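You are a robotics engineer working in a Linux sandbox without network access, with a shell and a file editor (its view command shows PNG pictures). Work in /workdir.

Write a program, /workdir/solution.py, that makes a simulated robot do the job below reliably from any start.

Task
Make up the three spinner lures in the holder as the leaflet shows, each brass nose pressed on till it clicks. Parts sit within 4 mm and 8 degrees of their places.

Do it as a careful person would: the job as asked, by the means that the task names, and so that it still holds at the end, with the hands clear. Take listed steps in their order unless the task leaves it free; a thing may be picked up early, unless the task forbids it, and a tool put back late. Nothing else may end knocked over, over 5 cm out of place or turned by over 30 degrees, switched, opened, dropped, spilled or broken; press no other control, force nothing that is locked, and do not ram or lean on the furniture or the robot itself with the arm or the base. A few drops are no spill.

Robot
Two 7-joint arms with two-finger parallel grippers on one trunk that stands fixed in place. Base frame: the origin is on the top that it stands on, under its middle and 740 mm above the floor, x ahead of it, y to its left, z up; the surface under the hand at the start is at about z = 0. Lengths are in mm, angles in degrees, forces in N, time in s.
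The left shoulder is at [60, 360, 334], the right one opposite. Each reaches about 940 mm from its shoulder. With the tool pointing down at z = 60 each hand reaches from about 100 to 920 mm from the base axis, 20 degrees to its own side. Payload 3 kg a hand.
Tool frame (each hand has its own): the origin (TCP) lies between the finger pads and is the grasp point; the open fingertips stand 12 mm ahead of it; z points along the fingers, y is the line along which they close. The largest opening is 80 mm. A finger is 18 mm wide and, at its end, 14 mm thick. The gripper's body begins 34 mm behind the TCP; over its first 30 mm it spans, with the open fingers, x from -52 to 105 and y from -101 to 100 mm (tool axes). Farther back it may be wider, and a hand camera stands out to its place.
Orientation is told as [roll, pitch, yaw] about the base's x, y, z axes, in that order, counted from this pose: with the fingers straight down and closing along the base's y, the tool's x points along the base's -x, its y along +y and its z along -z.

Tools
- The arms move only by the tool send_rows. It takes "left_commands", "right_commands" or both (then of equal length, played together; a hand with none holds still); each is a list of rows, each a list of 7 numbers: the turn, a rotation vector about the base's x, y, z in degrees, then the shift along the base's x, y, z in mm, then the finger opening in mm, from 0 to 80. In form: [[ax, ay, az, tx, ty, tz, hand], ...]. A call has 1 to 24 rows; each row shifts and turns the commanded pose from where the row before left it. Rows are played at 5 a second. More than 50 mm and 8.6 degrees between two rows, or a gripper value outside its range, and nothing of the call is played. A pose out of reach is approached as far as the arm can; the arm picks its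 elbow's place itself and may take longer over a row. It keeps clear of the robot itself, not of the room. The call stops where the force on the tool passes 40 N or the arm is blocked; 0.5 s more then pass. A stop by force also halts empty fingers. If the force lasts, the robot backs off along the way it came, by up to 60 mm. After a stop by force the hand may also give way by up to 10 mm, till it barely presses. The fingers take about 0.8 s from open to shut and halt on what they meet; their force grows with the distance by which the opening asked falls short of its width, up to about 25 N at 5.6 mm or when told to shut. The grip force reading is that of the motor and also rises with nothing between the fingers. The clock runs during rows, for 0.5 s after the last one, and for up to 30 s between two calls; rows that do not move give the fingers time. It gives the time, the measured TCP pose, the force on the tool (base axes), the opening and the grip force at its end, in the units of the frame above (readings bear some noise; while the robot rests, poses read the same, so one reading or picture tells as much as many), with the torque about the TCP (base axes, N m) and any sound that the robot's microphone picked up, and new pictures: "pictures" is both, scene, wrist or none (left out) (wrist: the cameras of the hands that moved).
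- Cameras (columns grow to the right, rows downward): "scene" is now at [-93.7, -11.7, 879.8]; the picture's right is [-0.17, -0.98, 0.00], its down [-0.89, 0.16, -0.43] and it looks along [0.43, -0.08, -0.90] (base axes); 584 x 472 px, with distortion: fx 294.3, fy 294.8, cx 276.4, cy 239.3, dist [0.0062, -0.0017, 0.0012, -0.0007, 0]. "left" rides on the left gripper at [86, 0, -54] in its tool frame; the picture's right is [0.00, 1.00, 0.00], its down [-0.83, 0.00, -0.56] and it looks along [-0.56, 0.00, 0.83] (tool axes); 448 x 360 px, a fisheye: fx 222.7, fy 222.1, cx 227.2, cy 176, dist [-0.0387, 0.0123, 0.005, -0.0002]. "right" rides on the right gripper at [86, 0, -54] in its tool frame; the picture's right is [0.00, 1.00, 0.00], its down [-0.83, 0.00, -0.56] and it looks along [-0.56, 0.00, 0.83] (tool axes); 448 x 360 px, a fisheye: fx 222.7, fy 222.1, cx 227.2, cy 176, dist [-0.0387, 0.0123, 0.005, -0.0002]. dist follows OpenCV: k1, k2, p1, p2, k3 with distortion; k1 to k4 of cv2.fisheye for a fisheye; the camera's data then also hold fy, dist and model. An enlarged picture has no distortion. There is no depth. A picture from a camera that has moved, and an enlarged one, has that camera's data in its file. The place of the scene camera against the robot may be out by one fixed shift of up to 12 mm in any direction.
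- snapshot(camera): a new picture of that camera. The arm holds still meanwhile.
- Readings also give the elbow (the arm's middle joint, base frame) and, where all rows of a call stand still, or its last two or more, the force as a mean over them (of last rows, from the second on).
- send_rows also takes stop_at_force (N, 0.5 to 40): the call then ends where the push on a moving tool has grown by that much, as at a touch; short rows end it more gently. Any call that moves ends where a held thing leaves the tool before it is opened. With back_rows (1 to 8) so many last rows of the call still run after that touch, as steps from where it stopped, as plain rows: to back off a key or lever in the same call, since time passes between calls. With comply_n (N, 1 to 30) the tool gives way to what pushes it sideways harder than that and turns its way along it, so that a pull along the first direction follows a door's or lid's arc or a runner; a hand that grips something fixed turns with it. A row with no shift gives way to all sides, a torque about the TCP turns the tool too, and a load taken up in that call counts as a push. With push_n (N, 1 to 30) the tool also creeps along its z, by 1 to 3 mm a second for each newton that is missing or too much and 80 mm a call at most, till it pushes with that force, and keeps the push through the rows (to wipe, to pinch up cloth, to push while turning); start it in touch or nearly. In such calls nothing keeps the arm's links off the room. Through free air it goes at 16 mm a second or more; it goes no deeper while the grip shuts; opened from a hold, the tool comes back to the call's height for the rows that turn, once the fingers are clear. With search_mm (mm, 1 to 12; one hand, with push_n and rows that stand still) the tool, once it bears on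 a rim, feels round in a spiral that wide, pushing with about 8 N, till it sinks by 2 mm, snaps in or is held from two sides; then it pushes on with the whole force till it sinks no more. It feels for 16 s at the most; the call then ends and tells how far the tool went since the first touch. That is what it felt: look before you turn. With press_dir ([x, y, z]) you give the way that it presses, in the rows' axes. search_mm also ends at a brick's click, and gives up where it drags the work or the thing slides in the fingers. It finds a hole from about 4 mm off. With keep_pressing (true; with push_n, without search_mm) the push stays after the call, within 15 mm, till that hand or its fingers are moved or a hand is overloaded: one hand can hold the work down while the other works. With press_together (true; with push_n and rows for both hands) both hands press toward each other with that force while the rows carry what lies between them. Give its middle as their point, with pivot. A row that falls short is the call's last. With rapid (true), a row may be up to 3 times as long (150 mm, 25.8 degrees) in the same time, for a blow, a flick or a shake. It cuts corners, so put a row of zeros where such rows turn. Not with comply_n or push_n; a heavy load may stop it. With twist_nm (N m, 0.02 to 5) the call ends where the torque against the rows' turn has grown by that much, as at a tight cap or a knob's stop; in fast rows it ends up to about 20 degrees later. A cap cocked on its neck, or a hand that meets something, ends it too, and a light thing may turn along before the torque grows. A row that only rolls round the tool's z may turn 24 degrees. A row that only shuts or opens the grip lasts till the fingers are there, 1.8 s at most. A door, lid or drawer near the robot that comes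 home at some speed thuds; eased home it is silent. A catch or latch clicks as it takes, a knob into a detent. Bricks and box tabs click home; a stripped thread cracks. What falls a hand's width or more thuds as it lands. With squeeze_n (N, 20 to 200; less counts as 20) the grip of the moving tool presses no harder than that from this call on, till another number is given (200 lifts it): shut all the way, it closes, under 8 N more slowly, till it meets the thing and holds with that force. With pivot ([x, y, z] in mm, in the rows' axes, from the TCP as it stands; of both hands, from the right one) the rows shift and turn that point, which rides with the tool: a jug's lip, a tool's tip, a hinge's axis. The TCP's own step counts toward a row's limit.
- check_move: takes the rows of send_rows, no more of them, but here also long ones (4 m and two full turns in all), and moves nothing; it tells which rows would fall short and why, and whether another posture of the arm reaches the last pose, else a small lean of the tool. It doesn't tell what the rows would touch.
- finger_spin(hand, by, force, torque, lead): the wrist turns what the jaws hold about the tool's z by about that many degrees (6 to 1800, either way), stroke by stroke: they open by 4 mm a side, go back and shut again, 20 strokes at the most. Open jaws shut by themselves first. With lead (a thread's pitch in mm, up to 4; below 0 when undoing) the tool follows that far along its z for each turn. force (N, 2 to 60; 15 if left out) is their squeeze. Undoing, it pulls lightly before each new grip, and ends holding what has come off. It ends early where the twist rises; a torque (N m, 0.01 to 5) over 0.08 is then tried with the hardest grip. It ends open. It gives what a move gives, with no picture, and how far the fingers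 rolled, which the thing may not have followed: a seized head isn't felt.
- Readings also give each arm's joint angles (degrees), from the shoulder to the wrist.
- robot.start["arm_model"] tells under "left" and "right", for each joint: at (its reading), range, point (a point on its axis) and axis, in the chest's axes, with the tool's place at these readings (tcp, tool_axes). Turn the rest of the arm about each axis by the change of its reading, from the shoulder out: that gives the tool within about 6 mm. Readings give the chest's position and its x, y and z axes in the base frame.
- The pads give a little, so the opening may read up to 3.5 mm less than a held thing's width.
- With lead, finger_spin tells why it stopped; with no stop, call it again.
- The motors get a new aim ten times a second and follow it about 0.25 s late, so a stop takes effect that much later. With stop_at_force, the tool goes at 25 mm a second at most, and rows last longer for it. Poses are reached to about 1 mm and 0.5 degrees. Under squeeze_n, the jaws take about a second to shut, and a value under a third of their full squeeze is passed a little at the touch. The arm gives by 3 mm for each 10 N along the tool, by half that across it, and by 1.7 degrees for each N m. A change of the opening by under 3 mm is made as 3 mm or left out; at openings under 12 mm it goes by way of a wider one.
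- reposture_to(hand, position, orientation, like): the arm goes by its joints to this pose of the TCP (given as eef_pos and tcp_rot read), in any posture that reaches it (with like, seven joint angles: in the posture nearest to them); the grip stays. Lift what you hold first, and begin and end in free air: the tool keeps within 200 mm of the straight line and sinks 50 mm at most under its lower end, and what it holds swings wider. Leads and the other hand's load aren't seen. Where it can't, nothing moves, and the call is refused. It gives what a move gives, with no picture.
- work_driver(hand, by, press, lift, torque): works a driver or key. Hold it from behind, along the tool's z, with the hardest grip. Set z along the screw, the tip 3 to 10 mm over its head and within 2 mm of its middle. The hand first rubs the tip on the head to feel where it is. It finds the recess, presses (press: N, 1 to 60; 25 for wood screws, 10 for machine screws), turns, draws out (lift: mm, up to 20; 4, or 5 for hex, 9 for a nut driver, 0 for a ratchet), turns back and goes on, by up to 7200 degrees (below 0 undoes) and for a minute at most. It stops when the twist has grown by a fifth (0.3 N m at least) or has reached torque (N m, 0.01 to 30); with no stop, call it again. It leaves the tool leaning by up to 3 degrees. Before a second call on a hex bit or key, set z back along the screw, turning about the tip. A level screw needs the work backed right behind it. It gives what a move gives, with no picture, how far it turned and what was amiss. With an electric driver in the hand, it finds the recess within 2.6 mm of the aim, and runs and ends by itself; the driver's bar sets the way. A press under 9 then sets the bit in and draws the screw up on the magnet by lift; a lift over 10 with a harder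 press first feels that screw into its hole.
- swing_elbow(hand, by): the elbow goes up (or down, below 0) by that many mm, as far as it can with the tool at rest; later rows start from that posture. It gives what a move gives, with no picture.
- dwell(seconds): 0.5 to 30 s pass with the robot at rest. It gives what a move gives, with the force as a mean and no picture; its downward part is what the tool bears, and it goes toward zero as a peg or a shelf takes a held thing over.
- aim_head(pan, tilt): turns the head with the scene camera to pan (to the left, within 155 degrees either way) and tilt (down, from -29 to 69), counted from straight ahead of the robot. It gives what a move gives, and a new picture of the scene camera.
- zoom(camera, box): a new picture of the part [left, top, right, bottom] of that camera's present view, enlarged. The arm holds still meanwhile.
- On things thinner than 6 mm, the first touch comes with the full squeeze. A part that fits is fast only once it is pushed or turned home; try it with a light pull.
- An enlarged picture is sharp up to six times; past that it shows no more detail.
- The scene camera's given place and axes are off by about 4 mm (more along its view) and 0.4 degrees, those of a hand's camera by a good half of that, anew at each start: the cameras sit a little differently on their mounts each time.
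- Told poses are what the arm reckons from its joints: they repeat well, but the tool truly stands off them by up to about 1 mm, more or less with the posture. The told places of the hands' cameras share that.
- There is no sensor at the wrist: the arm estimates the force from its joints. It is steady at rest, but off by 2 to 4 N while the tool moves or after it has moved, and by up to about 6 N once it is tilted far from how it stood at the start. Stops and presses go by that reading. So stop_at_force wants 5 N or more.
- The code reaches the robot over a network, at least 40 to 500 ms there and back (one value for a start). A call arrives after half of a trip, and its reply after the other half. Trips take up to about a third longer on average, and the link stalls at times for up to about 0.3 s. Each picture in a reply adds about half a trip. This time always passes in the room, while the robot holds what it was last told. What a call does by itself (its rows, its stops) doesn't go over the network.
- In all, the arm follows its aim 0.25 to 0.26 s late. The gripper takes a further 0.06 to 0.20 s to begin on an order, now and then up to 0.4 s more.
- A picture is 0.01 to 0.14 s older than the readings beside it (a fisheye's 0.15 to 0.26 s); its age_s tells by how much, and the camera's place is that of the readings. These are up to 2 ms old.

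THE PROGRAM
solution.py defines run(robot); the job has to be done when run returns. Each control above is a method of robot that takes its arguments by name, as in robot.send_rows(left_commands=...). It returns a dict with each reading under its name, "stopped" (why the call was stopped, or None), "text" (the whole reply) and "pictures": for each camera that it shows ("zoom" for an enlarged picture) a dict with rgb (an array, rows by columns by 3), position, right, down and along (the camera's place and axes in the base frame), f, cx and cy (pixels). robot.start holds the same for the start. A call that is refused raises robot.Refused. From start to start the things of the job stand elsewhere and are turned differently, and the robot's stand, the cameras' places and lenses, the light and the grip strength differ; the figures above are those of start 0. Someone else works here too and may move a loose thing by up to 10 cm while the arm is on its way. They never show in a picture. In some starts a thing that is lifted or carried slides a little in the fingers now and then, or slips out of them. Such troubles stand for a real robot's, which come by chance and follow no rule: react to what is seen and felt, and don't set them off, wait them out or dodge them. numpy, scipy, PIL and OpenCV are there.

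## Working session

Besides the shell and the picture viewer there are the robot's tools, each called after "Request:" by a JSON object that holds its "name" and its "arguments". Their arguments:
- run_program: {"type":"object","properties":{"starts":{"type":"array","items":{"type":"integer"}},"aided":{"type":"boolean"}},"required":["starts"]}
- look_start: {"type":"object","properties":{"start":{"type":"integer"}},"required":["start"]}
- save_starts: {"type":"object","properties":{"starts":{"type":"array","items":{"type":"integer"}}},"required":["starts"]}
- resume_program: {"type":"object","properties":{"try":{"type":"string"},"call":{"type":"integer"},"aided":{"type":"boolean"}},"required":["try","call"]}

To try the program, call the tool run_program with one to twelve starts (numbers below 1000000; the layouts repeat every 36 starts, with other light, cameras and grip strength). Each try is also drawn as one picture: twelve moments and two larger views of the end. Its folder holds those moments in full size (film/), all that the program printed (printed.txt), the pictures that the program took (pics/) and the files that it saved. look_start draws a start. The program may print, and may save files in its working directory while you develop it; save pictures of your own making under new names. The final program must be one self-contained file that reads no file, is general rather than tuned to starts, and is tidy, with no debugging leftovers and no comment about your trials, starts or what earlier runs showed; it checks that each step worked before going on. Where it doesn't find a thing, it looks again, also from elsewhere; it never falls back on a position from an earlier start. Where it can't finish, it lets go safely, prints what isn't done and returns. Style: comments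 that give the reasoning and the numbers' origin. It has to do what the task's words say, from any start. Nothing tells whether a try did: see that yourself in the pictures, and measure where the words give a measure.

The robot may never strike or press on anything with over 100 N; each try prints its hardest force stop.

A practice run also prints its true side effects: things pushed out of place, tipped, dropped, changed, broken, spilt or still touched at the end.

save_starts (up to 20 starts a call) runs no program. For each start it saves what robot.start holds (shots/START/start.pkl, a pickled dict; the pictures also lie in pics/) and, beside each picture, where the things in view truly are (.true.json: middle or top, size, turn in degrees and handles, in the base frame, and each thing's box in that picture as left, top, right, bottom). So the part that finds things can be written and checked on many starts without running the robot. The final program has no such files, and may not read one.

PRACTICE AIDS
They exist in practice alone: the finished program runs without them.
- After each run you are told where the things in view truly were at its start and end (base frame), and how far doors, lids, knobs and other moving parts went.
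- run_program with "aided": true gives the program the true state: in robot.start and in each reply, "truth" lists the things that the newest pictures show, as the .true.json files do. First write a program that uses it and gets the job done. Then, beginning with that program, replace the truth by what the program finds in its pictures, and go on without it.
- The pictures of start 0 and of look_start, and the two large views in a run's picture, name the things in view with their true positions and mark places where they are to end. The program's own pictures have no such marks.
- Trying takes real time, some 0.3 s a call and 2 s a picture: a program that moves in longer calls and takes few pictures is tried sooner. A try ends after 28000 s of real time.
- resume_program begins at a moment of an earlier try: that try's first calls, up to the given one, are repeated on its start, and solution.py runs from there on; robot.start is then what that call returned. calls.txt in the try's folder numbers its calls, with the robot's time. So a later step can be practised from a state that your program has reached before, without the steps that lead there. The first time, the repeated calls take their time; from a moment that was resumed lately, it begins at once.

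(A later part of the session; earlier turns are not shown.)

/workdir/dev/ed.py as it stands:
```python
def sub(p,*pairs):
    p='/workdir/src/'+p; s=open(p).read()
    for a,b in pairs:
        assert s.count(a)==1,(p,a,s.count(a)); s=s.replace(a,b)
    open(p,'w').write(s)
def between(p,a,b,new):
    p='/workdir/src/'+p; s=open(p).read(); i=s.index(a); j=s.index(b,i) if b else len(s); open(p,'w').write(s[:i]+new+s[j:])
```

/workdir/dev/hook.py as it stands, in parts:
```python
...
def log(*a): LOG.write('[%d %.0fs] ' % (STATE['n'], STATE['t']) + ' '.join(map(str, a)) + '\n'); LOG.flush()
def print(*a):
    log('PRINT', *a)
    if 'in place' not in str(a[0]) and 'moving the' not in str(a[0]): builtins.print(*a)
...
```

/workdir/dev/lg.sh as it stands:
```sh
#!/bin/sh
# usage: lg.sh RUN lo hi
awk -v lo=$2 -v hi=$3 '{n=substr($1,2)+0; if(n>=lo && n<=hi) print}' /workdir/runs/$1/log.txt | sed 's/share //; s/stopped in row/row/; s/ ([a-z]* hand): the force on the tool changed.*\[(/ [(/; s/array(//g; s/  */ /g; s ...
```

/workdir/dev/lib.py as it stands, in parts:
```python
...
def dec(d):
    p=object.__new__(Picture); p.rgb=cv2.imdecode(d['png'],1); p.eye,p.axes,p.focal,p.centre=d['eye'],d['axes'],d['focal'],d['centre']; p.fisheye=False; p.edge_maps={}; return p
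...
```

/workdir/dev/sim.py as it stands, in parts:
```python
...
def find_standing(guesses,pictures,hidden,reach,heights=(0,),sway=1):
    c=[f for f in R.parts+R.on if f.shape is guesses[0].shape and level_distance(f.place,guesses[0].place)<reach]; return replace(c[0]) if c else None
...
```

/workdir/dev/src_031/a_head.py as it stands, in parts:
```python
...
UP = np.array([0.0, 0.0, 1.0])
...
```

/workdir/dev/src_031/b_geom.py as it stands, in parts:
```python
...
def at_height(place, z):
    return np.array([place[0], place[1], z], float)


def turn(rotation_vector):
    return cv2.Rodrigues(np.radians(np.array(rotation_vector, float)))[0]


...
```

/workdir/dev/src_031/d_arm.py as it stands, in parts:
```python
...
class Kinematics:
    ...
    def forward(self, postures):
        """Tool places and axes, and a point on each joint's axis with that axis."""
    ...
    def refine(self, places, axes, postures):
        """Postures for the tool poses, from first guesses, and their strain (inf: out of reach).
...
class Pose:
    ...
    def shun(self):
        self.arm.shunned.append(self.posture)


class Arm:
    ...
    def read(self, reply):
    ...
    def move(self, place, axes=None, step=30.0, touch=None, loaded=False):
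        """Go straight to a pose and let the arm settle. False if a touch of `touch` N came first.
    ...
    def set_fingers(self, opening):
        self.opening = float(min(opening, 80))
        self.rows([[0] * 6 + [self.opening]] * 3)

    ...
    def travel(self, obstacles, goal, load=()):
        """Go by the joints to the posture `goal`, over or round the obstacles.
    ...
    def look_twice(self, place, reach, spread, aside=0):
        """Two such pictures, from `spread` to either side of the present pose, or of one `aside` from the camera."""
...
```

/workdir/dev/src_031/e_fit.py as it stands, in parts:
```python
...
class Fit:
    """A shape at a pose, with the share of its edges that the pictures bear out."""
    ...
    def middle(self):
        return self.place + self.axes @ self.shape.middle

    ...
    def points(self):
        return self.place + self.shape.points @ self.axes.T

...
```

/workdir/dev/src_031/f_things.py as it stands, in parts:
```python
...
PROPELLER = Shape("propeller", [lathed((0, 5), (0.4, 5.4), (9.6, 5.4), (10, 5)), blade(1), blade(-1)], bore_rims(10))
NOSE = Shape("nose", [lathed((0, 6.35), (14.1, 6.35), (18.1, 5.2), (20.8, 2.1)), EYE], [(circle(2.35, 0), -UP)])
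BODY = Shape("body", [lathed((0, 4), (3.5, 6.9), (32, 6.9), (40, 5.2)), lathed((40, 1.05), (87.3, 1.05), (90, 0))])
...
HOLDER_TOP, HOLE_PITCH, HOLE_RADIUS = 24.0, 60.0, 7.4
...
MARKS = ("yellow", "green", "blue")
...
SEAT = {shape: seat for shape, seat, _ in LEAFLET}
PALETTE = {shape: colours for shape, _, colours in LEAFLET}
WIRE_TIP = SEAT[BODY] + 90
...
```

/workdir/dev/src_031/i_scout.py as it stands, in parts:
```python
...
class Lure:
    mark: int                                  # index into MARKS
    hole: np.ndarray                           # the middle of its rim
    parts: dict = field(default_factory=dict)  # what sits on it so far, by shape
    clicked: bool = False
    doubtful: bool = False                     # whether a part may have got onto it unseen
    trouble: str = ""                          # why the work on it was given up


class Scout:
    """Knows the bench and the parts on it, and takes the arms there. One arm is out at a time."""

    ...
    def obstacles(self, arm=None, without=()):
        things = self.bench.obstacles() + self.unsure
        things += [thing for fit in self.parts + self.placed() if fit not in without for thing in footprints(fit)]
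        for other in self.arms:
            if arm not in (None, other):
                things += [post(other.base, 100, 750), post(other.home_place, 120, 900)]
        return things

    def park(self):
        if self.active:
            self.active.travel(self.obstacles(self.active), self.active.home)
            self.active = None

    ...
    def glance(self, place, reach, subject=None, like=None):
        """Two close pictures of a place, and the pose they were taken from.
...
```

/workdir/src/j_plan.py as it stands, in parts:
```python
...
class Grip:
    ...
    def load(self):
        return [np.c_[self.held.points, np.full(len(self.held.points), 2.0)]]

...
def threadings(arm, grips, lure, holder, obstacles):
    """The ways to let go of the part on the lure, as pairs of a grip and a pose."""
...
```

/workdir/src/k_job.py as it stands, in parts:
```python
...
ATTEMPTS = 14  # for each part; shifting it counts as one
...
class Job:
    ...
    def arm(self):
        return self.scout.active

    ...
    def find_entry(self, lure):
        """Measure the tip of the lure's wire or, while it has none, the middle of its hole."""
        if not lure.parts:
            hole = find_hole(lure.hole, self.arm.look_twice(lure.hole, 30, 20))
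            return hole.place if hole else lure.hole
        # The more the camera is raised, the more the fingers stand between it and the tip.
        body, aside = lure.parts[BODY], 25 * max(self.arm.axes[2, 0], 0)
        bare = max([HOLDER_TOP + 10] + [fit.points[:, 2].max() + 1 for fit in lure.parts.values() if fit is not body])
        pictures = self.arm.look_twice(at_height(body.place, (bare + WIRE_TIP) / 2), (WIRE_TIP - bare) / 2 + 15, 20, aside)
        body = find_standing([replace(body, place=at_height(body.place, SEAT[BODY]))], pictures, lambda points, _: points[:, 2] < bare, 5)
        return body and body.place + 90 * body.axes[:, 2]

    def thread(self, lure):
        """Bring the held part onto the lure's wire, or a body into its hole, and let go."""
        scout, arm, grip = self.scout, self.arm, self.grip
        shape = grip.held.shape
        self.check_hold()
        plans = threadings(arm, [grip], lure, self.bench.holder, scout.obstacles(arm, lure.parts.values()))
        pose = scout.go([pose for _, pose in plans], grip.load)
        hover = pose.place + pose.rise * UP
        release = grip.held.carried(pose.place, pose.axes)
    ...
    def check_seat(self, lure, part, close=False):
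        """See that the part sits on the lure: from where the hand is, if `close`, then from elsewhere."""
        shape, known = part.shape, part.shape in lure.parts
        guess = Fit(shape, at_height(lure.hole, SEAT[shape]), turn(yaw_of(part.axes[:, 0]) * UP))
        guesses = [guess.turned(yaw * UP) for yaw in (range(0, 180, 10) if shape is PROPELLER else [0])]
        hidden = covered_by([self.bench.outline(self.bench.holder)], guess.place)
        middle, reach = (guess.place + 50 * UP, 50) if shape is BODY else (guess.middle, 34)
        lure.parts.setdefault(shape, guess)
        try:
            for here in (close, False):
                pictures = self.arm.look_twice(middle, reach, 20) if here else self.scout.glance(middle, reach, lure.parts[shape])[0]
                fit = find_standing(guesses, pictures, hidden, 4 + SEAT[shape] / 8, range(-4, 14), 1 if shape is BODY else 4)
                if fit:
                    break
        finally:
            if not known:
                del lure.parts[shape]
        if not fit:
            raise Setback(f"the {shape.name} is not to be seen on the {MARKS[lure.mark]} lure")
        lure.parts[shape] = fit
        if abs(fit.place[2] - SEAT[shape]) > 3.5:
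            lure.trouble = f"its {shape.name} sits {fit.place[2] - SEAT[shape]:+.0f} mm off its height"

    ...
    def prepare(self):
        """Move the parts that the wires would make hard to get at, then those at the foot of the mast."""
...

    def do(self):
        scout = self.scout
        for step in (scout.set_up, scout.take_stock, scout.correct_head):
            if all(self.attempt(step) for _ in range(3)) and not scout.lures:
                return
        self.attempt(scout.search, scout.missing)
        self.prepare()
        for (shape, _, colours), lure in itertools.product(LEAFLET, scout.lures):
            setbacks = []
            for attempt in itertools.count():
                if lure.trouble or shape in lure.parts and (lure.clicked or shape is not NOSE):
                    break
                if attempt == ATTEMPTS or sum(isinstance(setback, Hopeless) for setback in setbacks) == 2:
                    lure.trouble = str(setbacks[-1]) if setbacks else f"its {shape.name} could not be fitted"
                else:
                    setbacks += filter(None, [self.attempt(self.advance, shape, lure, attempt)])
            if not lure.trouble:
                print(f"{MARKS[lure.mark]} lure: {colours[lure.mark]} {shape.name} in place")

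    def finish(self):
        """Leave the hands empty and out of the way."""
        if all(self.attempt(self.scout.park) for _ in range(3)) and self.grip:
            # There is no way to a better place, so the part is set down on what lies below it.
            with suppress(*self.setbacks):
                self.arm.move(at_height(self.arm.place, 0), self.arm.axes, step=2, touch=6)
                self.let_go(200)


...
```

```bash
cd /workdir && python - <<'EOF'
exec(open('/workdir/dev/ed.py').read())
between('k_job.py',"        body, aside = lure.parts[BODY]","    def thread(self",'''        body, top, aside = lure.parts[BODY], [*lure.parts.values()][-1], 25 * max(self.arm.axes[2, 0], 0)
        bare = HOLDER_TOP + 10 if top is body else top.points[:, 2].max() + 1
        pictures = self.arm.look_twice(at_height(body.place, (bare + WIRE_TIP) / 2), (WIRE_TIP - bare) / 2 + 15, 20, aside)
        fit = find_standing([replace(body, place=at_height(body.place, SEAT[BODY]))], pictures, lambda points, _: points[:, 2] < bare, 5)
        if fit:
            return fit.place + 90 * fit.axes[:, 2]
        # The grey wire may not stand out from the bench, but a bore keeps it within 0.8 mm of its middle.
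        fit = find_standing([top], pictures, None, 4)
        return fit and at_height(fit.place, WIRE_TIP)

''')
sub('k_job.py',('''                pictures = self.arm.look_twice(middle, reach, 20) if here else self.scout.glance(middle, reach, lure.parts[shape])[0]
                fit = find_standing(guesses, pictures, hidden, 4 + SEAT[shape] / 8, range(-4, 14), 1 if shape is BODY else 4)
                if fit:
                    break
''','''                pictures, pose = (self.arm.look_twice(middle, reach, 20), None) if here else self.scout.glance(middle, reach, lure.parts[shape])
                fit = find_standing(guesses, pictures, hidden, 4 + SEAT[shape] / 8, range(-4, 14), 1 if shape is BODY else 4)
                if fit:
                    break
                if pose:
                    pose.shun()
'''))
EOF
cat > dev/ent.py <<'EOF'
# compare the wire's tip with the top part's middle in the saved entry pictures
exec(open('/workdir/dev/lib.py').read())
order=list(SEAT)
for f in sorted(glob.glob('runs/032*/save.pkl')):
    S=pickle.load(open(f,'rb'))
    for e in S:
        if e['kind']=='entry' and e['stack']>=2:
            sh=order[e['stack']-1]; P=[dec(p) for p in e['pics']]
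            g=[Fit(sh,at_height(e['hole'],SEAT[sh]),turn(y*UP)) for y in ([45,135] if sh is PROPELLER else [0])]
            r=find_standing(g,P,None,4)
            print(f[5:18],e['n'],sh.name,r and round(r.share,2),None if r is None or e['entry'] is None else (r.place-e['entry'])[:2], r and (r.place-e['hole'])[:2])
EOF
python dev/ent.py
```

```text
032_start219/ 432 big bead 0.79 [-0.26  0.46] [-0.14 -0.17]
032_start219/ 493 big bead 0.85 [-0.96  0.33] [-0.39 -1.  ]
032_start219/ 557 big bead 0.8 [-0.63  0.7 ] [-0.15  0.17]
032_start219/ 590 propeller 0.74 [-0.09  0.66] [-0.47 -0.02]
032_start219/ 626 propeller 0.67 [-0.34 -0.04] [-1.99 -1.59]
032_start219/ 662 propeller 0.75 [0.63 0.16] [0.49 0.25]
032_start219/ 717 small bead 0.78 None [ 0.04 -0.61]
032_start219/ 743 small bead 0.84 [-0.1  -0.35] [ 0.01 -0.76]
032_start219/ 818 small bead 0.77 [0.31 0.18] [ 0.3  -0.63]
032_start219/ 884 small bead 0.76 [-0.01 -0.24] [ 0.09 -0.26]
032_start230/ 417 big bead 0.82 [-0.07 -0.31] [-0.18  0.16]
032_start230/ 452 big bead 0.85 [-0.29  0.57] [-0.04  0.81]
032_start230/ 493 big bead 0.76 [ 0.17 -0.22] [ 1.26 -0.45]
032_start230/ 530 propeller 0.74 [-0.69  0.59] [-0.1   1.06]
032_start230/ 561 propeller 0.72 [0.   0.26] [0.74 0.2 ]
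032_start230/ 599 propeller 0.71 [-0.68 -0.09] [-0.15 -0.02]
032_start230/ 659 small bead 0.83 [-0.48  0.24] [-0.    0.46]
032_start230/ 729 small bead 0.71 [-0.47 -0.18] [-0.23 -0.19]
032_start230/ 791 small bead 0.68 [-0.   -0.44] [ 0.73 -0.02]
032_start260/ 465 big bead 0.87 [ 0.05 -0.41] [-0.4 -1.4]
032_start260/ 497 big bead 0.84 [0.23 0.49] [ 0.17 -0.02]
032_start260/ 533 big bead 0.85 [0.62 0.03] [-0.32  0.03]
032_start260/ 569 propeller 0.77 [-0.27  0.32] [-1.03  0.19]
032_start260/ 598 propeller 0.72 [0.55 0.77] [ 0.73 -0.06]
032_start260/ 635 propeller 0.77 [-0.6  -0.06] [-0.99 -0.01]
032_start260/ 689 small bead 0.83 [ 0.29 -0.19] [-0.23 -0.49]
032_start260/ 750 small bead 0.76 [-0.57 -0.38] [-0.45 -0.3 ]
032_start260/ 820 small bead 0.74 [-0.45 -0.13] [-0.9  -0.39]
032_start307/ 522 big bead 0.86 [-0.44  0.19] [-0.38 -0.06]
032_start307/ 585 big bead 0.88 [0.27 0.84] [0.17 1.01]
032_start307/ 620 big bead 0.84 [-0.49  0.12] [0.07 0.34]
032_start307/ 656 propeller 0.72 [1.05 0.03] [0.65 0.18]
032_start307/ 690 propeller None None None
032_start307/ 729 propeller 0.73 [-0.42  0.19] [0.18 0.9 ]
032_start307/ 783 small bead 0.82 [0.05 0.17] [0.08 0.17]
032_start307/ 863 small bead 0.77 [-1.02 -0.11] [-1.33  0.01]
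032_start307/ 954 small bead 0.78 [ 0.03 -0.27] [0.28 0.31]
```

```bash
cd /workdir && python - <<'EOF'
exec(open('/workdir/dev/ed.py').read())
between('k_job.py',"    def do(self):","    def finish(self",'''    def fit(self, shape, lure):
        """Get such a part onto the lure, or note why not."""
        setbacks = []
        for attempt in range(ATTEMPTS):
            setbacks += filter(None, [self.attempt(self.advance, shape, lure, attempt)])
            if lure.trouble:
                return
            if lure.has(shape):
                return print(f"{MARKS[lure.mark]} lure: {PALETTE[shape][lure.mark]} {shape.name} in place")
            if sum(isinstance(setback, Hopeless) for setback in setbacks) == 2:
                break
        lure.trouble = str(setbacks[-1]) if setbacks else f"its {shape.name} could not be fitted"

    def do(self):
        scout = self.scout
        for step in (scout.set_up, scout.take_stock, scout.correct_head):
            if all(self.attempt(step) for _ in range(3)) and not scout.lures:
                return
        self.attempt(scout.search, scout.missing)
        self.prepare()
        # A lure that had to be given up gets a second chance when the bench is emptier.
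        for _ in range(2):
            for lure in scout.lures:
                lure.trouble = lure.trouble * lure.has(NOSE)
            for shape, lure in itertools.product(SEAT, scout.lures):
                if not (lure.trouble or lure.has(shape)):
                    self.fit(shape, lure)

''')
sub('k_job.py',("                lure.trouble = lure.trouble * lure.has(NOSE)\n","                if not lure.has(NOSE):\n                    lure.trouble = \"\"\n"))
sub('i_scout.py',('''    trouble: str = ""                          # why the work on it was given up
''','''    trouble: str = ""                          # why the work on it was given up

    def has(self, shape):
        return shape in self.parts and (self.clicked or shape is not NOSE)
'''))
EOF
cat > dev/x_drop.py <<'EOF'

# experiment: let bodies fall on purpose, to practise the recovery
DROPS = dict(n=0, rng=None)
_thread = Job.thread
def _th(s, lure):
    if s.grip.held.shape is BODY and DROPS['n'] < 3 and not getattr(lure, 'dropped', False):
        lure.dropped = True; DROPS['n'] += 1; arm = s.arm
        rng = DROPS['rng'] = DROPS['rng'] or np.random.default_rng(int(abs(s.scout.parts[0].place[0]) * 100))
        pose = min((p for _, p in threadings(arm, [s.grip], lure, s.bench.holder, s.scout.obstacles(arm, lure.parts.values()))), key=lambda p: p.price)
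        share = rng.uniform(0.1, 0.95); goal = arm.posture + share * (pose.posture - arm.posture)
        arm.move(arm.aim + 15 * UP)
        (p,), (a,), _, _ = arm.joints.forward(goal[None]); q, _ = arm.joints.refine((p + 20 * UP)[None], a[None], goal[None])
        arm.travel(s.scout.obstacles(arm), q[0], s.grip.load)
        log('DROP at', arm.place, 'share %.2f' % share); arm.set_fingers(14); arm.set_fingers(0)
    return _thread(s, lure)
Job.thread = _th
_adv = Job.advance
def _ad(s, shape, lure, attempt):
    if shape is not BODY: s.scout.park(); s.scout.bench.robot.snapshot(camera='scene'); raise SystemExit
    return _adv(s, shape, lure, attempt)
Job.advance = _ad
Job.prepare = lambda s: None
EOF
./mk.sh dev/hook.py dev/x_drop.py
```

```text
(no output)
```

Request:
{"name": "run_program", "arguments": {"starts": [252,253,254], "aided": true}}

```text
start 252: the program ran to its end; ended at 2668 s after 1501 calls; force stops 5, the hardest at 53 N; side effects: sp body2 is still touched; picture: runs/033_start252/film.png
truly, at the start (base frame, mm): yellow lure body middle [454.0, -154.0, 49.0], turned -44.0 degrees; big red bead middle [602.0, -190.0, 7.0], turned 43.0 degrees; gold propeller middle [315.0, 41.0, 5.0], turned 32.0 degrees; small black bead middle [359.0, -1.0, 6.0], turned 41.0 degrees; green lure body middle [380.0, -81.0, 49.0], turned -44.0 degrees; big orange bead middle [103.0, -70.0, 7.0], turned 78.0 degrees; silver propeller middle [441.0, -252.0, 5.0], turned -116.0 degrees; small white bead middle [477.0, -222.0, 6.0], turned 151.0 degrees; blue lure body middle [417.0, -117.0, 49.0], turned -44.0 degrees; big pink bead middle [202.0, -143.0, 7.0], turned -101.0 degrees; gold propeller middle [361.0, -307.0, 5.0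], turned 105.0 degrees; brass nose middle [569.0, -155.0, 7.0], turned 32.0 degrees; brass nose middle [147.0, -130.0, 7.0], turned -33.0 degrees; brass nose middle [695.0, -426.0, 7.0], turned 179.0 degrees; leaflet middle [640.0, -13.0, 133.0], turned -45.0 degrees; bead board middle [548.0, -350.0, 9.0], turned -45.0 degrees
truly, at the end (base frame, mm): yellow lure body middle [304.0, -177.0, 51.0], turned -165.0 degrees; big red bead middle [602.0, -190.0, 7.0], turned 43.0 degrees; gold propeller middle [315.0, 41.0, 5.0], turned 32.0 degrees; small black bead middle [359.0, -1.0, 6.0], turned 41.0 degrees; green lure body middle [347.0, -220.0, 51.0], turned -120.0 degrees; silver propeller middle [441.0, -252.0, 5.0], turned -116.0 degrees; small white bead middle [477.0, -222.0, 6.0], turned 151.0 degrees; blue lure body middle [305.0, 202.0, 473.0], turned -81.0 degrees; gold propeller middle [361.0, -307.0, 5.0], turned 105.0 degrees; brass nose middle [569.0, -155.0, 7.0], turned 32.0 degrees; brass nose middle [695.0, -426.0, 7.0], turned 179.0 degrees
the body is not in the fingers
the body has not come up with the hand
the body is no longer where it was
the body has not come up with the hand
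the body is not in the fingers
the body is not in the fingers
the blue body is nowhere to be seen
CAP

start 253: the program ran to its end; ended at 893 s after 478 calls; force stops 0; side effects: none; picture: runs/033_start253/film.png
truly, at the start (base frame, mm): yellow lure body middle [494.0, -199.0, 49.0], turned -45.0 degrees; big red bead middle [455.0, -350.0, 19.0], turned -17.0 degrees; gold propeller middle [105.0, -2.0, 5.0], turned 46.0 degrees; small black bead middle [172.0, -45.0, 18.0], turned 133.0 degrees; green lure body middle [420.0, -126.0, 49.0], turned -45.0 degrees; big orange bead middle [179.0, -90.0, 19.0], turned -21.0 degrees; silver propeller middle [444.0, -40.0, 5.0], turned -109.0 degrees; small white bead middle [653.0, -256.0, 6.0], turned 120.0 degrees; blue lure body middle [457.0, -163.0, 49.0], turned -45.0 degrees; big pink bead middle [486.0, -423.0, 19.0], turned -138.0 degrees; gold propeller middle [369.0, 1.0, 5.0], turned -176.0 degrees; small yellow bead middle [281.0, 68.0, 6.0], turned 34.0 degrees; brass nose middle [601.0, -193.0, 7.0], turned 84.0 degrees; brass nose middle [237.0, 32.0, 6.0], turned 65.0 degrees; brass nose middle [566.0, -208.0, 7.0], turned 24.0 degrees; leaflet middle [668.0, -30.0, 133.0], turned -47.0 degrees
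truly, at the end (base frame, mm): yellow lure body middle [304.0, -177.0, 51.0], turned -144.0 degrees; big red bead middle [455.0, -350.0, 19.0], turned -17.0 degrees; gold propeller middle [105.0, -2.0, 5.0], turned 46.0 degrees; green lure body middle [424.0, -167.0, 7.0], turned 45.0 degrees; big orange bead middle [179.0, -90.0, 19.0], turned -21.0 degrees; silver propeller middle [444.0, -40.0, 5.0], turned -109.0 degrees; small white bead middle [653.0, -256.0, 6.0], turned 120.0 degrees; blue lure body middle [239.0, -307.0, 7.0], turned 136.0 degrees; big pink bead middle [486.0, -423.0, 19.0], turned -138.0 degrees; gold propeller middle [369.0, 1.0, 5.0], turned -176.0 degrees; brass nose middle [601.0, -193.0, 7.0], turned 84.0 degrees; brass nose middle [237.0, 32.0, 6.0], turned 65.0 degrees; brass nose middle [566.0, -208.0, 7.0], turned 24.0 degrees
the body is not in the fingers
the body is not in the fingers
the body is no longer where it was
no room to take the green body
no room to take the green body
the body is not in the fingers
the blue body is nowhere to be seen
the blue body is nowhere to be seen
CAP

start 254: the program ran to its end; ended at 2773 s after 1501 calls; force stops 0; side effects: sp body0 is still touched; picture: runs/033_start254/film.png
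truly, at the start (base frame, mm): yellow lure body middle [410.0, 89.0, 49.0], turned -103.0 degrees; big red bead middle [262.0, -62.0, 7.0], turned 144.0 degrees; gold propeller middle [559.0, 182.0, 5.0], turned 55.0 degrees; small black bead middle [569.0, 129.0, 6.0], turned -139.0 degrees; green lure body middle [433.0, 190.0, 49.0], turned -103.0 degrees; big orange bead middle [421.0, 412.0, 7.0], turned -176.0 degrees; silver propeller middle [361.0, -55.0, 5.0], turned 77.0 degrees; blue lure body middle [422.0, 140.0, 49.0], turned -103.0 degrees; big pink bead middle [305.0, -42.0, 7.0], turned 86.0 degrees; gold propeller middle [410.0, 334.0, 5.0], turned -21.0 degrees; small yellow bead middle [615.0, 455.0, 6.0], turned -115.0 degrees; brass nose middle [371.0, 7.0, 7.0], turned 29.0 degrees; brass nose middle [543.0, 493.0, 7.0], turned -69.0 degrees; brass nose middle [480.0, 45.0, 7.0], turned -105.0 degrees; leaflet middle [621.0, -10.0, 133.0], turned -131.0 degrees; bead board middle [548.0, 350.0, 9.0], turned -135.0 degrees
truly, at the end (base frame, mm): yellow lure body middle [410.0, 131.0, 63.0], turned -129.0 degrees; big red bead middle [262.0, -62.0, 7.0], turned 144.0 degrees; gold propeller middle [559.0, 182.0, 5.0], turned 55.0 degrees; small black bead middle [569.0, 129.0, 6.0], turned -139.0 degrees; green lure body middle [346.0, 219.0, 51.0], turned 30.0 degrees; big orange bead middle [421.0, 412.0, 7.0], turned -176.0 degrees; silver propeller middle [361.0, -55.0, 5.0], turned 77.0 degrees; small white bead middle [195.0, 266.0, 6.0], turned 169.0 degrees; blue lure body middle [421.0, 140.0, 49.0], turned -103.0 degrees; big pink bead middle [305.0, -42.0, 7.0], turned 86.0 degrees; gold propeller middle [410.0, 334.0,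 5.0], turned -21.0 degrees; brass nose middle [371.0, 7.0, 7.0], turned 29.0 degrees; brass nose middle [543.0, 493.0, 7.0], turned -69.0 degrees; brass nose middle [480.0, 45.0, 7.0], turned -105.0 degrees; lure body rack middle [421.0, 140.0, 9.0], turned -103.0 degrees; leaflet middle [621.0, -10.0, 133.0], turned -131.0 degrees
the body is not in the fingers
the yellow body is nowhere to be seen
the yellow body is nowhere to be seen
the body is not in the fingers
the green body is nowhere to be seen
the left hand met something on its way down
no arm finds a way there
the right arm fell short
the right arm fell short
the right arm fell short
the right arm fell short
the right arm fell short
the right arm fell short
CAP
```

```bash
cd /workdir; grep -n "DROP" runs/033_*/log.txt; dev/lg.sh 033_start252 140 480 210 | grep -v "up 0\|entry"
```

```text
runs/033_start252/log.txt:31:[164 257s] DROP at [ 343.2 -174.1  125.5] share 0.74
runs/033_start252/log.txt:104:[353 601s] DROP at [ 363.6 -171.6  126.9] share 0.65
runs/033_start252/log.txt:149:[464 781s] DROP at [219.4 -43.9 147.3] share 0.17
runs/033_start253/log.txt:31:[161 285s] DROP at [ 450.7 -203.4  131.4] share 0.23
runs/033_start253/log.txt:54:[220 382s] DROP at [ 360.7 -205.   124.7] share 0.83
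runs/033_start253/log.txt:114:[433 828s] DROP at [ 282.9 -261.7  129.3] share 0.67
runs/033_start254/log.txt:31:[158 261s] DROP at [412.7 131.4 130. ] share 0.23
runs/033_start254/log.txt:149:[931 1773s] DROP at [359.3 214.3 125. ] share 0.87
[146 222s] inspect left nw [252 248.] black small bead 0.96 at [359.53 0.16 0 ] tilt 0 yaw 0 | ('small black bead', [0.53, 1.16, -0.5 ]), 0) 5s
[146 222s] head [0.22 0.7 10.21 0.13 -0.16 0.17] 13 rack [417.9 -115.84 -0 ] boards [[216.76, -16.45, -0 ]), [548.42, -347.93, -0 ])]
[146 222s] choose True (14.1, 'left cost 7 room 15 yaw -210 tilt -0 at [454.81 -152.73 72 ] q [52 33 -0 105 0 41 -158.]') 1s
[153 240s] inspect left nw [214 430.] yellow body 0.90 at [454.59 -152.33 4 ] tilt 0 yaw -0 | ('yellow lure body', [0.59, 1.67, 0 ]), 0) 2s
[153 240s] choose True (14.1, 'left cost 7 room 15 yaw -210 tilt 0 at [454.59 -152.33 72 ] q [52 33 -0 105 0 41 -158.]') 0s
[153 240s] pick body 14.1 left cost 7 room 15 yaw -210 tilt 0 at [454.59 -152.33 72 ] q [52 33 -0 105 0 41 -158.]
[162 254s] in hand yellow body 0.77 at [454.08 -151.89 44.88] tilt 0.1 yaw 0 | ('yellow lure body', [0.18, 1.16, -0.12]), 0) moved [0.02 0.09 -0.08] gap 1.8 fitted
[162 254s] gap 1.8 held [-0.23 0.17 67.02]
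[164 257s] DROP at [343.2 -174.1 125.5] 0.74
[166 259s] PRINT the body is not in the fingers
[167 261s] SWEEP 1
[174 270s] inspect left nw [150 366.] yellow body 0.86 at [374.93 -147.53 4.76] tilt 64.9 yaw -139 | ('yellow lure body', [0.16, 1.25, 0.86]), 66) 8s
[174 270s] shift? body [360.36 -158.29 13.25] 51 Grip 1s
[174 270s] choose False (13, 'left cost 48 room 15 yaw -144 tilt 12 at [322.59 -186.2 39.93] q [66 33 0 112 -19 40 -63.]') 1s
[180 283s] inspect left nw [143 367.] yellow body 0.87 at [374.87 -147.56 4.77] tilt 65.2 yaw -132 | ('yellow lure body', [0.08, 1.1 , 0.67]), 66) 4s
[180 283s] shift? body [360.29 -158.38 13.17] 148 Grip 0s
[180 283s] choose False (13, 'left cost 48 room 15 yaw -143 tilt 12 at [322.51 -186.42 39.64] q [66 33 0 112 -19 40 -62.]') 0s
[180 283s] pick body 13 left cost 48 room 15 yaw -143 tilt 12 at [322.51 -186.42 39.64] q [66 33 0 112 -19 40 -62.]
[189 300s] in hand yellow body 0.89 at [374.35 -148.32 43.84] tilt 65 yaw -132 | ('yellow lure body', [0.4 , 0.62, -0.17]), 66) moved [-0.18 0.22 0.99] gap 1.4 fitted
[189 300s] gap 1.4 held [55.55 0.32 48.16]
[192 308s] let go at [245.2 -86.9 64.3] F [0.4 -1.4 -0.2] gap 1.4 tilt 0 part [273.44 -38.96 16.24] tilt 53
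[194 311s] shift? body [265.32 -52.75 18.88] 165 Grip 0s
[194 311s] choose False (13, 'right cost 65 room 5.2 yaw -120 tilt -30 at [237.41 -100.14 28.39] q [56 11 0 150 -2 49 -181.]') 0s
[204 327s] inspect right nw [150 225.] yellow body 0.68 at [275.65 -35.81 18.9 ] tilt 90 yaw 151 | ('yellow lure body', [-0.09, -0.2 , -0.1 ]), 90) 3s
[204 327s] shift? body [265.99 -53.32 18.9 ] 165 Grip 0s
[204 327s] choose False (13, 'right cost 65 room 4.7 yaw -119 tilt -24 at [239.41 -101.46 28.12] q [56 8 0 155 -3 41 -182.]') 0s
[204 327s] pick body 13 right cost 65 room 4.7 yaw -119 tilt -24 at [239.41 -101.46 28.12] q [56 8 0 155 -3 41 -182.]
[212 342s] in hand yellow body 0.68 at [275.96 -36.24 58.37] tilt 89.9 yaw 156 | ('yellow lure body', [0.21, -0.63, 0.45]), 90) moved [0 0 0.] gap 1 NOFIT
[213 347s] stopped: row 23 [('right', [239.4, -101.4, 27.8], [0.5, 0.6, 2.9])]
[213 347s] let go at [239.4 -101.4 27.8] F [0.5 0.6 2.9] gap 1 tilt -24 part [275.76 -35.84 18.77] tilt 90
[215 351s] PRINT the body has not come up with the hand
[216 353s] shift? body [265.99 -53.32 18.9 ] 166 Shove 6s
[216 353s] choose False ('SHOVE', 'left cost 8 room 15 yaw 30 tilt 0 at [293.07 -100.21 26 ] q [64 23 -0 134 0 23 93.]') 6s
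[226 373s] inspect left nw [150 226.] yellow body 0.83 at [276.57 -34.41 18.9 ] tilt 90 yaw -29 | ('yellow lure body', [0.65, 1.29, -0.1 ]), 90) 4s
[226 373s] shift? body [266.83 -51.88 18.9 ] 168 Shove 4s
[226 373s] choose False ('SHOVE', 'left cost 8 room 15 yaw 30 tilt 0 at [293.78 -98.56 26 ] q [63 23 -0 134 0 23 93.]') 4s
[226 373s] shove yellow body 0.83 at [276.57 -34.41 18.9 ] tilt 90 yaw -29 | ('yellow lure body', [0.65, 1.29, -0.1 ]), 90) by [-15 25.98 0 ] stroke [[293.8, -98.6, 26.0], [276.8, -69.1, 26.0]] left cost 8 room
[236 398s] shoved to [251.83 -25.9 18.9 ]
[236 398s] shift? body [251.83 -25.9 18.9 ] 146 Grip 1s
[236 398s] choose False (13, 'right cost 46 room 6.1 yaw 61 tilt 12 at [231.86 -61.71 27.11] q [60 7 -0 158 -0 27 -0.]') 1s
[248 416s] inspect right nw [160 196.] None 4s
[248 416s] PRINT the body is no longer where it was
[249 421s] SWEEP 1
[261 437s] inspect left nw [152 224.] yellow body 0.86 at [276.28 -31.56 18.89] tilt 90 yaw 142 | ('yellow lure body', [-0.54, 2.07, -0.11]), 90) 8s
[261 437s] shift? body [263.92 -47.28 18.89] 86 Grip 1s
[261 437s] choose False (13, 'left cost 85 room 3.4 yaw -128 tilt 45 at [237.26 -81.17 28.35] q [79 31 -0 119 -35 68 -24.]') 1s
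[267 452s] inspect left nw [153 220.] yellow body 0.80 at [275.2 -31.57 18.9 ] tilt 90 yaw 144 | ('yellow lure body', [-0.28, 1.05, -0.1 ]), 90) 4s
[267 452s] shift? body [263.43 -47.74 18.9 ] 169 Grip 0s
[267 452s] choose False (13, 'left cost 69 room 5 yaw -126 tilt -30 at [231.07 -92.21 28.39] q [68 20 0 139 80 25 -133.]') 0s
[267 452s] pick body 13 left cost 69 room 5 yaw -126 tilt -30 at [231.07 -92.21 28.39] q [68 20 0 139 80 25 -133.]
[278 473s] in hand yellow body 0.80 at [274.64 -31.21 58.87] tilt 89.9 yaw 148 | ('yellow lure body', [0.22, 0.36, -0.06]), 90) moved [0 0 0.] gap 1 NOFIT
[279 478s] let go at [230.6 -92.1 28.6] F [-1 -2.2 1.9] gap 1 tilt -30 part [274.96 -31.08 19.2 ] tilt 90
[281 482s] PRINT the body has not come up with the hand
[282 484s] shift? body [263.43 -47.74 18.9 ] 172 Grip 9s
[282 484s] choose False (13, 'left cost 72 room 3.9 yaw 54 tilt 24 at [231.07 -92.21 28.12] q [70 19 -0 139 71 21 57.]') 9s
[288 502s] inspect left nw [153 220.] yellow body 0.81 at [275.05 -30.76 18.88] tilt 90 yaw -36 | ('yellow lure body', [0.57, 0.85, -0.12]), 90) 5s
[288 502s] shift? body [263.28 -46.93 18.88] 106 Grip 0s
[288 502s] choose False (13, 'left cost 105 room 2 yaw -126 tilt 45 at [237.91 -81.8 28.35] q [79 32 -0 118 -34 69 -24.]') 0s
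[288 502s] pick body 13 left cost 105 room 2 yaw -126 tilt 45 at [237.91 -81.8 28.35] q [79 32 -0 118 -34 69 -24.]
[298 521s] in hand yellow body 0.77 at [274.79 -30.37 58.4 ] tilt 89.9 yaw -37 | ('yellow lure body', [0.34, 1.22, -0.51]), 90) moved [-0.46 0.1 0.2 ] gap 1.4 fitted
[298 521s] gap 1.4 held [37.7 0.16 51.68]
[302 532s] let go at [217.2 -30.2 75.8] F [-2.2 -0.2 -0.8] gap 1.4 tilt -45 part [212.16 -21.96 12.57] tilt 0
[304 536s] choose True (14.1, 'left cost 10 room 15 yaw -225 tilt 0 at [212.18 -21.83 80 ] q [68 2 -0 154 -0 23 -157.]') 1s
[310 543s] inspect left nw [135 165.] yellow body 0.90 at [212.76 -21.43 12 ] tilt 0 yaw 0 | ('yellow lure body', [-0.24, 1.57, 0 ]), 0) 1s
[310 543s] choose True (14.1, 'left cost 10 room 15 yaw -225 tilt -0 at [212.76 -21.43 80 ] q [68 2 -0 154 -0 23 -157.]') 0s
[310 543s] pick body 14.1 left cost 10 room 15 yaw -225 tilt -0 at [212.76 -21.43 80 ] q [68 2 -0 154 -0 23 -157.]
[319 557s] in hand yellow body 0.84 at [211.84 -21.05 51.67] tilt 0.1 yaw 0 | ('yellow lure body', [-0.1 , 0.87, 0.67]), 0) moved [-0.02 0.1 -0.37] gap 1.4 fitted
[319 557s] gap 1.4 held [-0.62 0.13 67.73]
[327 564s] in hand yellow body 0.84 at [304.54 -175.26 36.18] tilt 0.2 yaw -0 | ('yellow lure body', [0.52, 1.56, 0.18]), 0) moved [0.01 -0.06 0.09] gap 1.4 fitted
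[332 573s] let go at [304.3 -176.1 74.2] F [0.9 -0.8 1.1] gap 1.4 tilt 0 part [304.14 -175.66 6.38] tilt 0
[338 579s] upright yellow body 0.82 at [304.72 -176.13 6.91] tilt 0.1 yaw -0 | ('yellow lure body', [0.71, 0.92, 0.91]), 0)
[338 579s] PRINT yellow lure: yellow body in place
[338 579s] choose True (14.1, 'left cost 7 room 15 yaw -210 tilt -0 at [380.02 -80.22 72 ] q [54 20 -0 129 0 32 -156.]') 1s
[343 585s] inspect left nw [212 325.] green body 0.87 at [379.8 -80.21 4 ] tilt 0 yaw -0 | ('green lure body', [-0.2 , 0.79, 0 ]), 0) 1s
[343 585s] choose True (14.1, 'left cost 7 room 15 yaw -210 tilt 0 at [379.8 -80.21 72 ] q [54 20 -0 129 0 32 -156.]') 0s
[343 585s] pick body 14.1 left cost 7 room 15 yaw -210 tilt 0 at [379.8 -80.21 72 ] q [54 20 -0 129 0 32 -156.]
[351 598s] in hand green body 0.89 at [378.92 -80.26 43.84] tilt 0.2 yaw -0 | ('green lure body', [0.06, 1.74, -0.16]), 0) moved [-0.08 -0.01 -0.44] gap 1.8 fitted
[351 598s] gap 1.8 held [-0.26 -0.01 67.86]
[353 601s] DROP at [363.6 -171.6 126.9] 0.65
[355 603s] PRINT the body is not in the fingers
[356 605s] SWEEP 1
[363 612s] inspect left nw [165 398.] green body 0.83 at [388.92 -175.89 5.43] tilt 71.5 yaw 56 | ('green lure body', [0.4 , 0.89, -0.31]), 71) 8s
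[363 612s] shift? body [401.58 -161.77 11.77] inf NoneType 1s
[363 612s] choose True None 1s
[363 612s] shift? body [417.42 -116.35 24 ] 7 Grip 2s
[363 612s] PRINT moving the blue body to where there is more room
[369 628s] inspect left nw [213 377.] blue body 0.89 at [417.71 -116.17 4 ] tilt 0 yaw 0 | ('blue lure body', [-0.29, 0.83, 0 ]), 0) 1s
[369 628s] shift? body [417.71 -116.17 24 ] 7 Grip 1s
[369 628s] pick body 14.1 left cost 7 room 15 yaw -210 tilt -0 at [417.71 -116.17 72 ] q [53 26 -0 117 0 36 -157.]
[377 641s] in hand blue body 0.91 at [417.7 -116.3 44.38] tilt 0.1 yaw 0 | ('blue lure body', [0.74, 1.61, 0.38]), 0) moved [-0.01 0.01 -0.18] gap 1.8 fitted
[377 641s] gap 1.8 held [-0.07 0.02 67.92]
[381 650s] let go at [190.8 21.2 80.5] F [-0.2 -0.6 0.7] gap 1.8 tilt -0 part [190.74 21.4 12.58] tilt 0
[388 658s] inspect left nw [150 120.] blue body 0.85 at [189.58 21.13 12 ] tilt 0 yaw 0 | ('blue lure body', [-0.42, 1.13, 0 ]), 0) 1s
[388 658s] shift? body [401.58 -161.77 11.77] 158 Grip 0s
[388 658s] choose False (13, 'right cost 53 room 15 yaw 48 tilt 12 at [434.29 -125.25 33.28] q [33 17 -0 140 -5 35 -11.]') 0s
[397 674s] inspect right nw [170 398.] green body 0.70 at [388.95 -176.78 5.29] tilt 70.1 yaw 46 | ('green lure body', [0.2 , -0.29, 0.63]), 71) 4s
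[397 674s] shift? body [401.51 -162.79 12.11] 57 Grip 0s
[397 674s] choose False (13, 'right cost 57 room 15 yaw 48 tilt 24 at [433.97 -126.59 34.77] q [34 21 -0 131 -7 51 -9.]') 0s
[397 674s] pick body 13 right cost 57 room 15 yaw 48 tilt 24 at [433.97 -126.59 34.77] q [34 21 -0 131 -7 51 -9.]
[406 691s] in hand green body 0.80 at [389.3 -177.39 42.85] tilt 70.2 yaw 46 | ('green lure body', [0.26, -0.6 , -0.89]), 71) moved [-0.85 -0.24 2.23] gap 1 fitted
[406 691s] gap 1 held [48.32 -0.36 56.64]
[410 702s] let go at [271.3 -56.7 86.5] F [-0.9 1.3 2.1] gap 1 tilt -46 part [265.24 -53.11 12.38] tilt 0
[412 705s] choose True (14.1, 'left cost 7 room 15 yaw -225 tilt -0 at [265.19 -53.14 80 ] q [64 9 0 145 -0 26 -161.]') 1s
[421 722s] inspect left nw [150 225.] green body 0.82 at [267.62 -53.08 12 ] tilt 0 yaw 0 | ('green lure body', [0.62, 0.92, 0 ]), 0) 2s
[421 722s] choose True (14.1, 'left cost 7 room 15 yaw -225 tilt 0 at [267.62 -53.08 80 ] q [63 9 0 145 -0 27 -162.]') 1s
[421 722s] pick body 14.1 left cost 7 room 15 yaw -225 tilt 0 at [267.62 -53.08 80 ] q [63 9 0 145 -0 27 -162.]
[430 736s] in hand green body 0.69 at [267.73 -53.53 51.25] tilt 0.2 yaw 0 | ('green lure body', [-0.11, 1.39, 0.25]), 0) moved [-0.09 -0.05 0.05] gap 1.4 fitted
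[430 736s] gap 1.4 held [0.59 -0.09 67.95]
[438 744s] in hand green body 0.76 at [346.19 -218.34 36.74] tilt 0.3 yaw 0 | ('green lure body', [0.4 , 1.63, 0.73]), 0) moved [0.05 0.07 -0.28] gap 1.4 fitted
[441 751s] let go at [346.4 -218.2 74 ] F [1.2 -0.4 0.8] gap 1.4 tilt -0 part [346.67 -218.65 6.33] tilt 0
[447 757s] upright green body 0.87 at [346.99 -219.07 6.64] tilt 0.1 yaw -0 | ('green lure body', [1.01, 0.97, 0.64]), 0)
[447 757s] PRINT green lure: green body in place
[447 757s] choose True (14.1, 'left cost 11 room 15 yaw -255 tilt -12 at [189.58 21.13 80 ] q [69 -1 0 155 -2 38 -184.]') 1s
[453 764s] inspect left nw [149 119.] blue body 0.89 at [189.63 21.15 12 ] tilt 0 yaw -1 | ('blue lure body', [-0.37, 1.15, 0 ]), 0) 1s
[453 764s] choose True (14.1, 'left cost 11 room 15 yaw -255 tilt -12 at [189.63 21.15 80 ] q [69 -1 0 155 -2 38 -184.]') 0s
[453 764s] pick body 14.1 left cost 11 room 15 yaw -255 tilt -12 at [189.63 21.15 80 ] q [69 -1 0 155 -2 38 -184.]
[462 778s] in hand blue body 0.88 at [188.54 20.26 52.45] tilt 0.2 yaw -1 | ('blue lure body', [-0.29, 1.25, 0.45]), 0) moved [-0.04 0.06 -0.04] gap 1.8 fitted
[462 778s] gap 1.8 held [14.53 0.06 66.07]
[464 781s] DROP at [219.4 -43.9 147.3] 0.17
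[466 783s] PRINT the body is not in the fingers
[466 783s] SWEEP 1
[469 787s] stopped: stopped (left hand): the force on the tool passed its limit at 40 N (the readings are from [('left', [215.1, -46.6, 111.2], [1.2, -1.6, 2.1])]
[469 787s] travel: the left arm stopped (left hand): the force on the tool passed its limit at 40 N (the readings are from after the stop); the commanded pose is now the measured one [66 7 2 149 0 24 -167.] [69
[470 789s] stopped: stopped (left hand): the force on the tool passed its limit at 40 N (the readings are from [('left', [213.5, -46.1, 96.3], [0.9, -1.2, 2.7])]
[470 789s] travel: the left arm stopped (left hand): the force on the tool passed its limit at 40 N (the readings are from after the stop); the commanded pose is now the measured one [70 9 -1 150 -1 20 -131.] [
[471 791s] travel: the left arm fell short [68 12 1 144 1 30 -62.] [69 19 -0 138 4 38 5.]
[472 792s] stopped: stopped (left hand): the force on the tool passed its limit at 45 N (the readings are from [('left', [219.6, -55.3, 95.5], [0.2, -0.6, 3.4])]
[472 792s] travel: the left arm stopped (left hand): the force on the tool passed its limit at 45 N (the readings are from after the stop); the commanded pose is now the measured one [68 12 1 144 -0 31 -62.] [6
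[473 794s] stopped: stopped (left hand): the force on the tool passed its limit at 40 N (the readings are from [('left', [220.7, -53.4, 94.7], [-0.3, -0.4, 8.0])]
[473 794s] travel: the left arm stopped (left hand): the force on the tool passed its limit at 40 N (the readings are from after the stop); the commanded pose is now the measured one [70 11 -1 146 21 27 -4.] [6
[474 796s] stopped: stopped (left hand): the force on the tool passed its limit at 53 N (the readings are from [('left', [221.2, -50.4, 95.8], [0.7, -2.0, 4.2])]
[474 796s] travel: the left arm stopped (left hand): the force on the tool passed its limit at 53 N (the readings are from after the stop); the commanded pose is now the measured one [66 10 2 148 11 22 16.] [69
[474 796s] SURVEY
```

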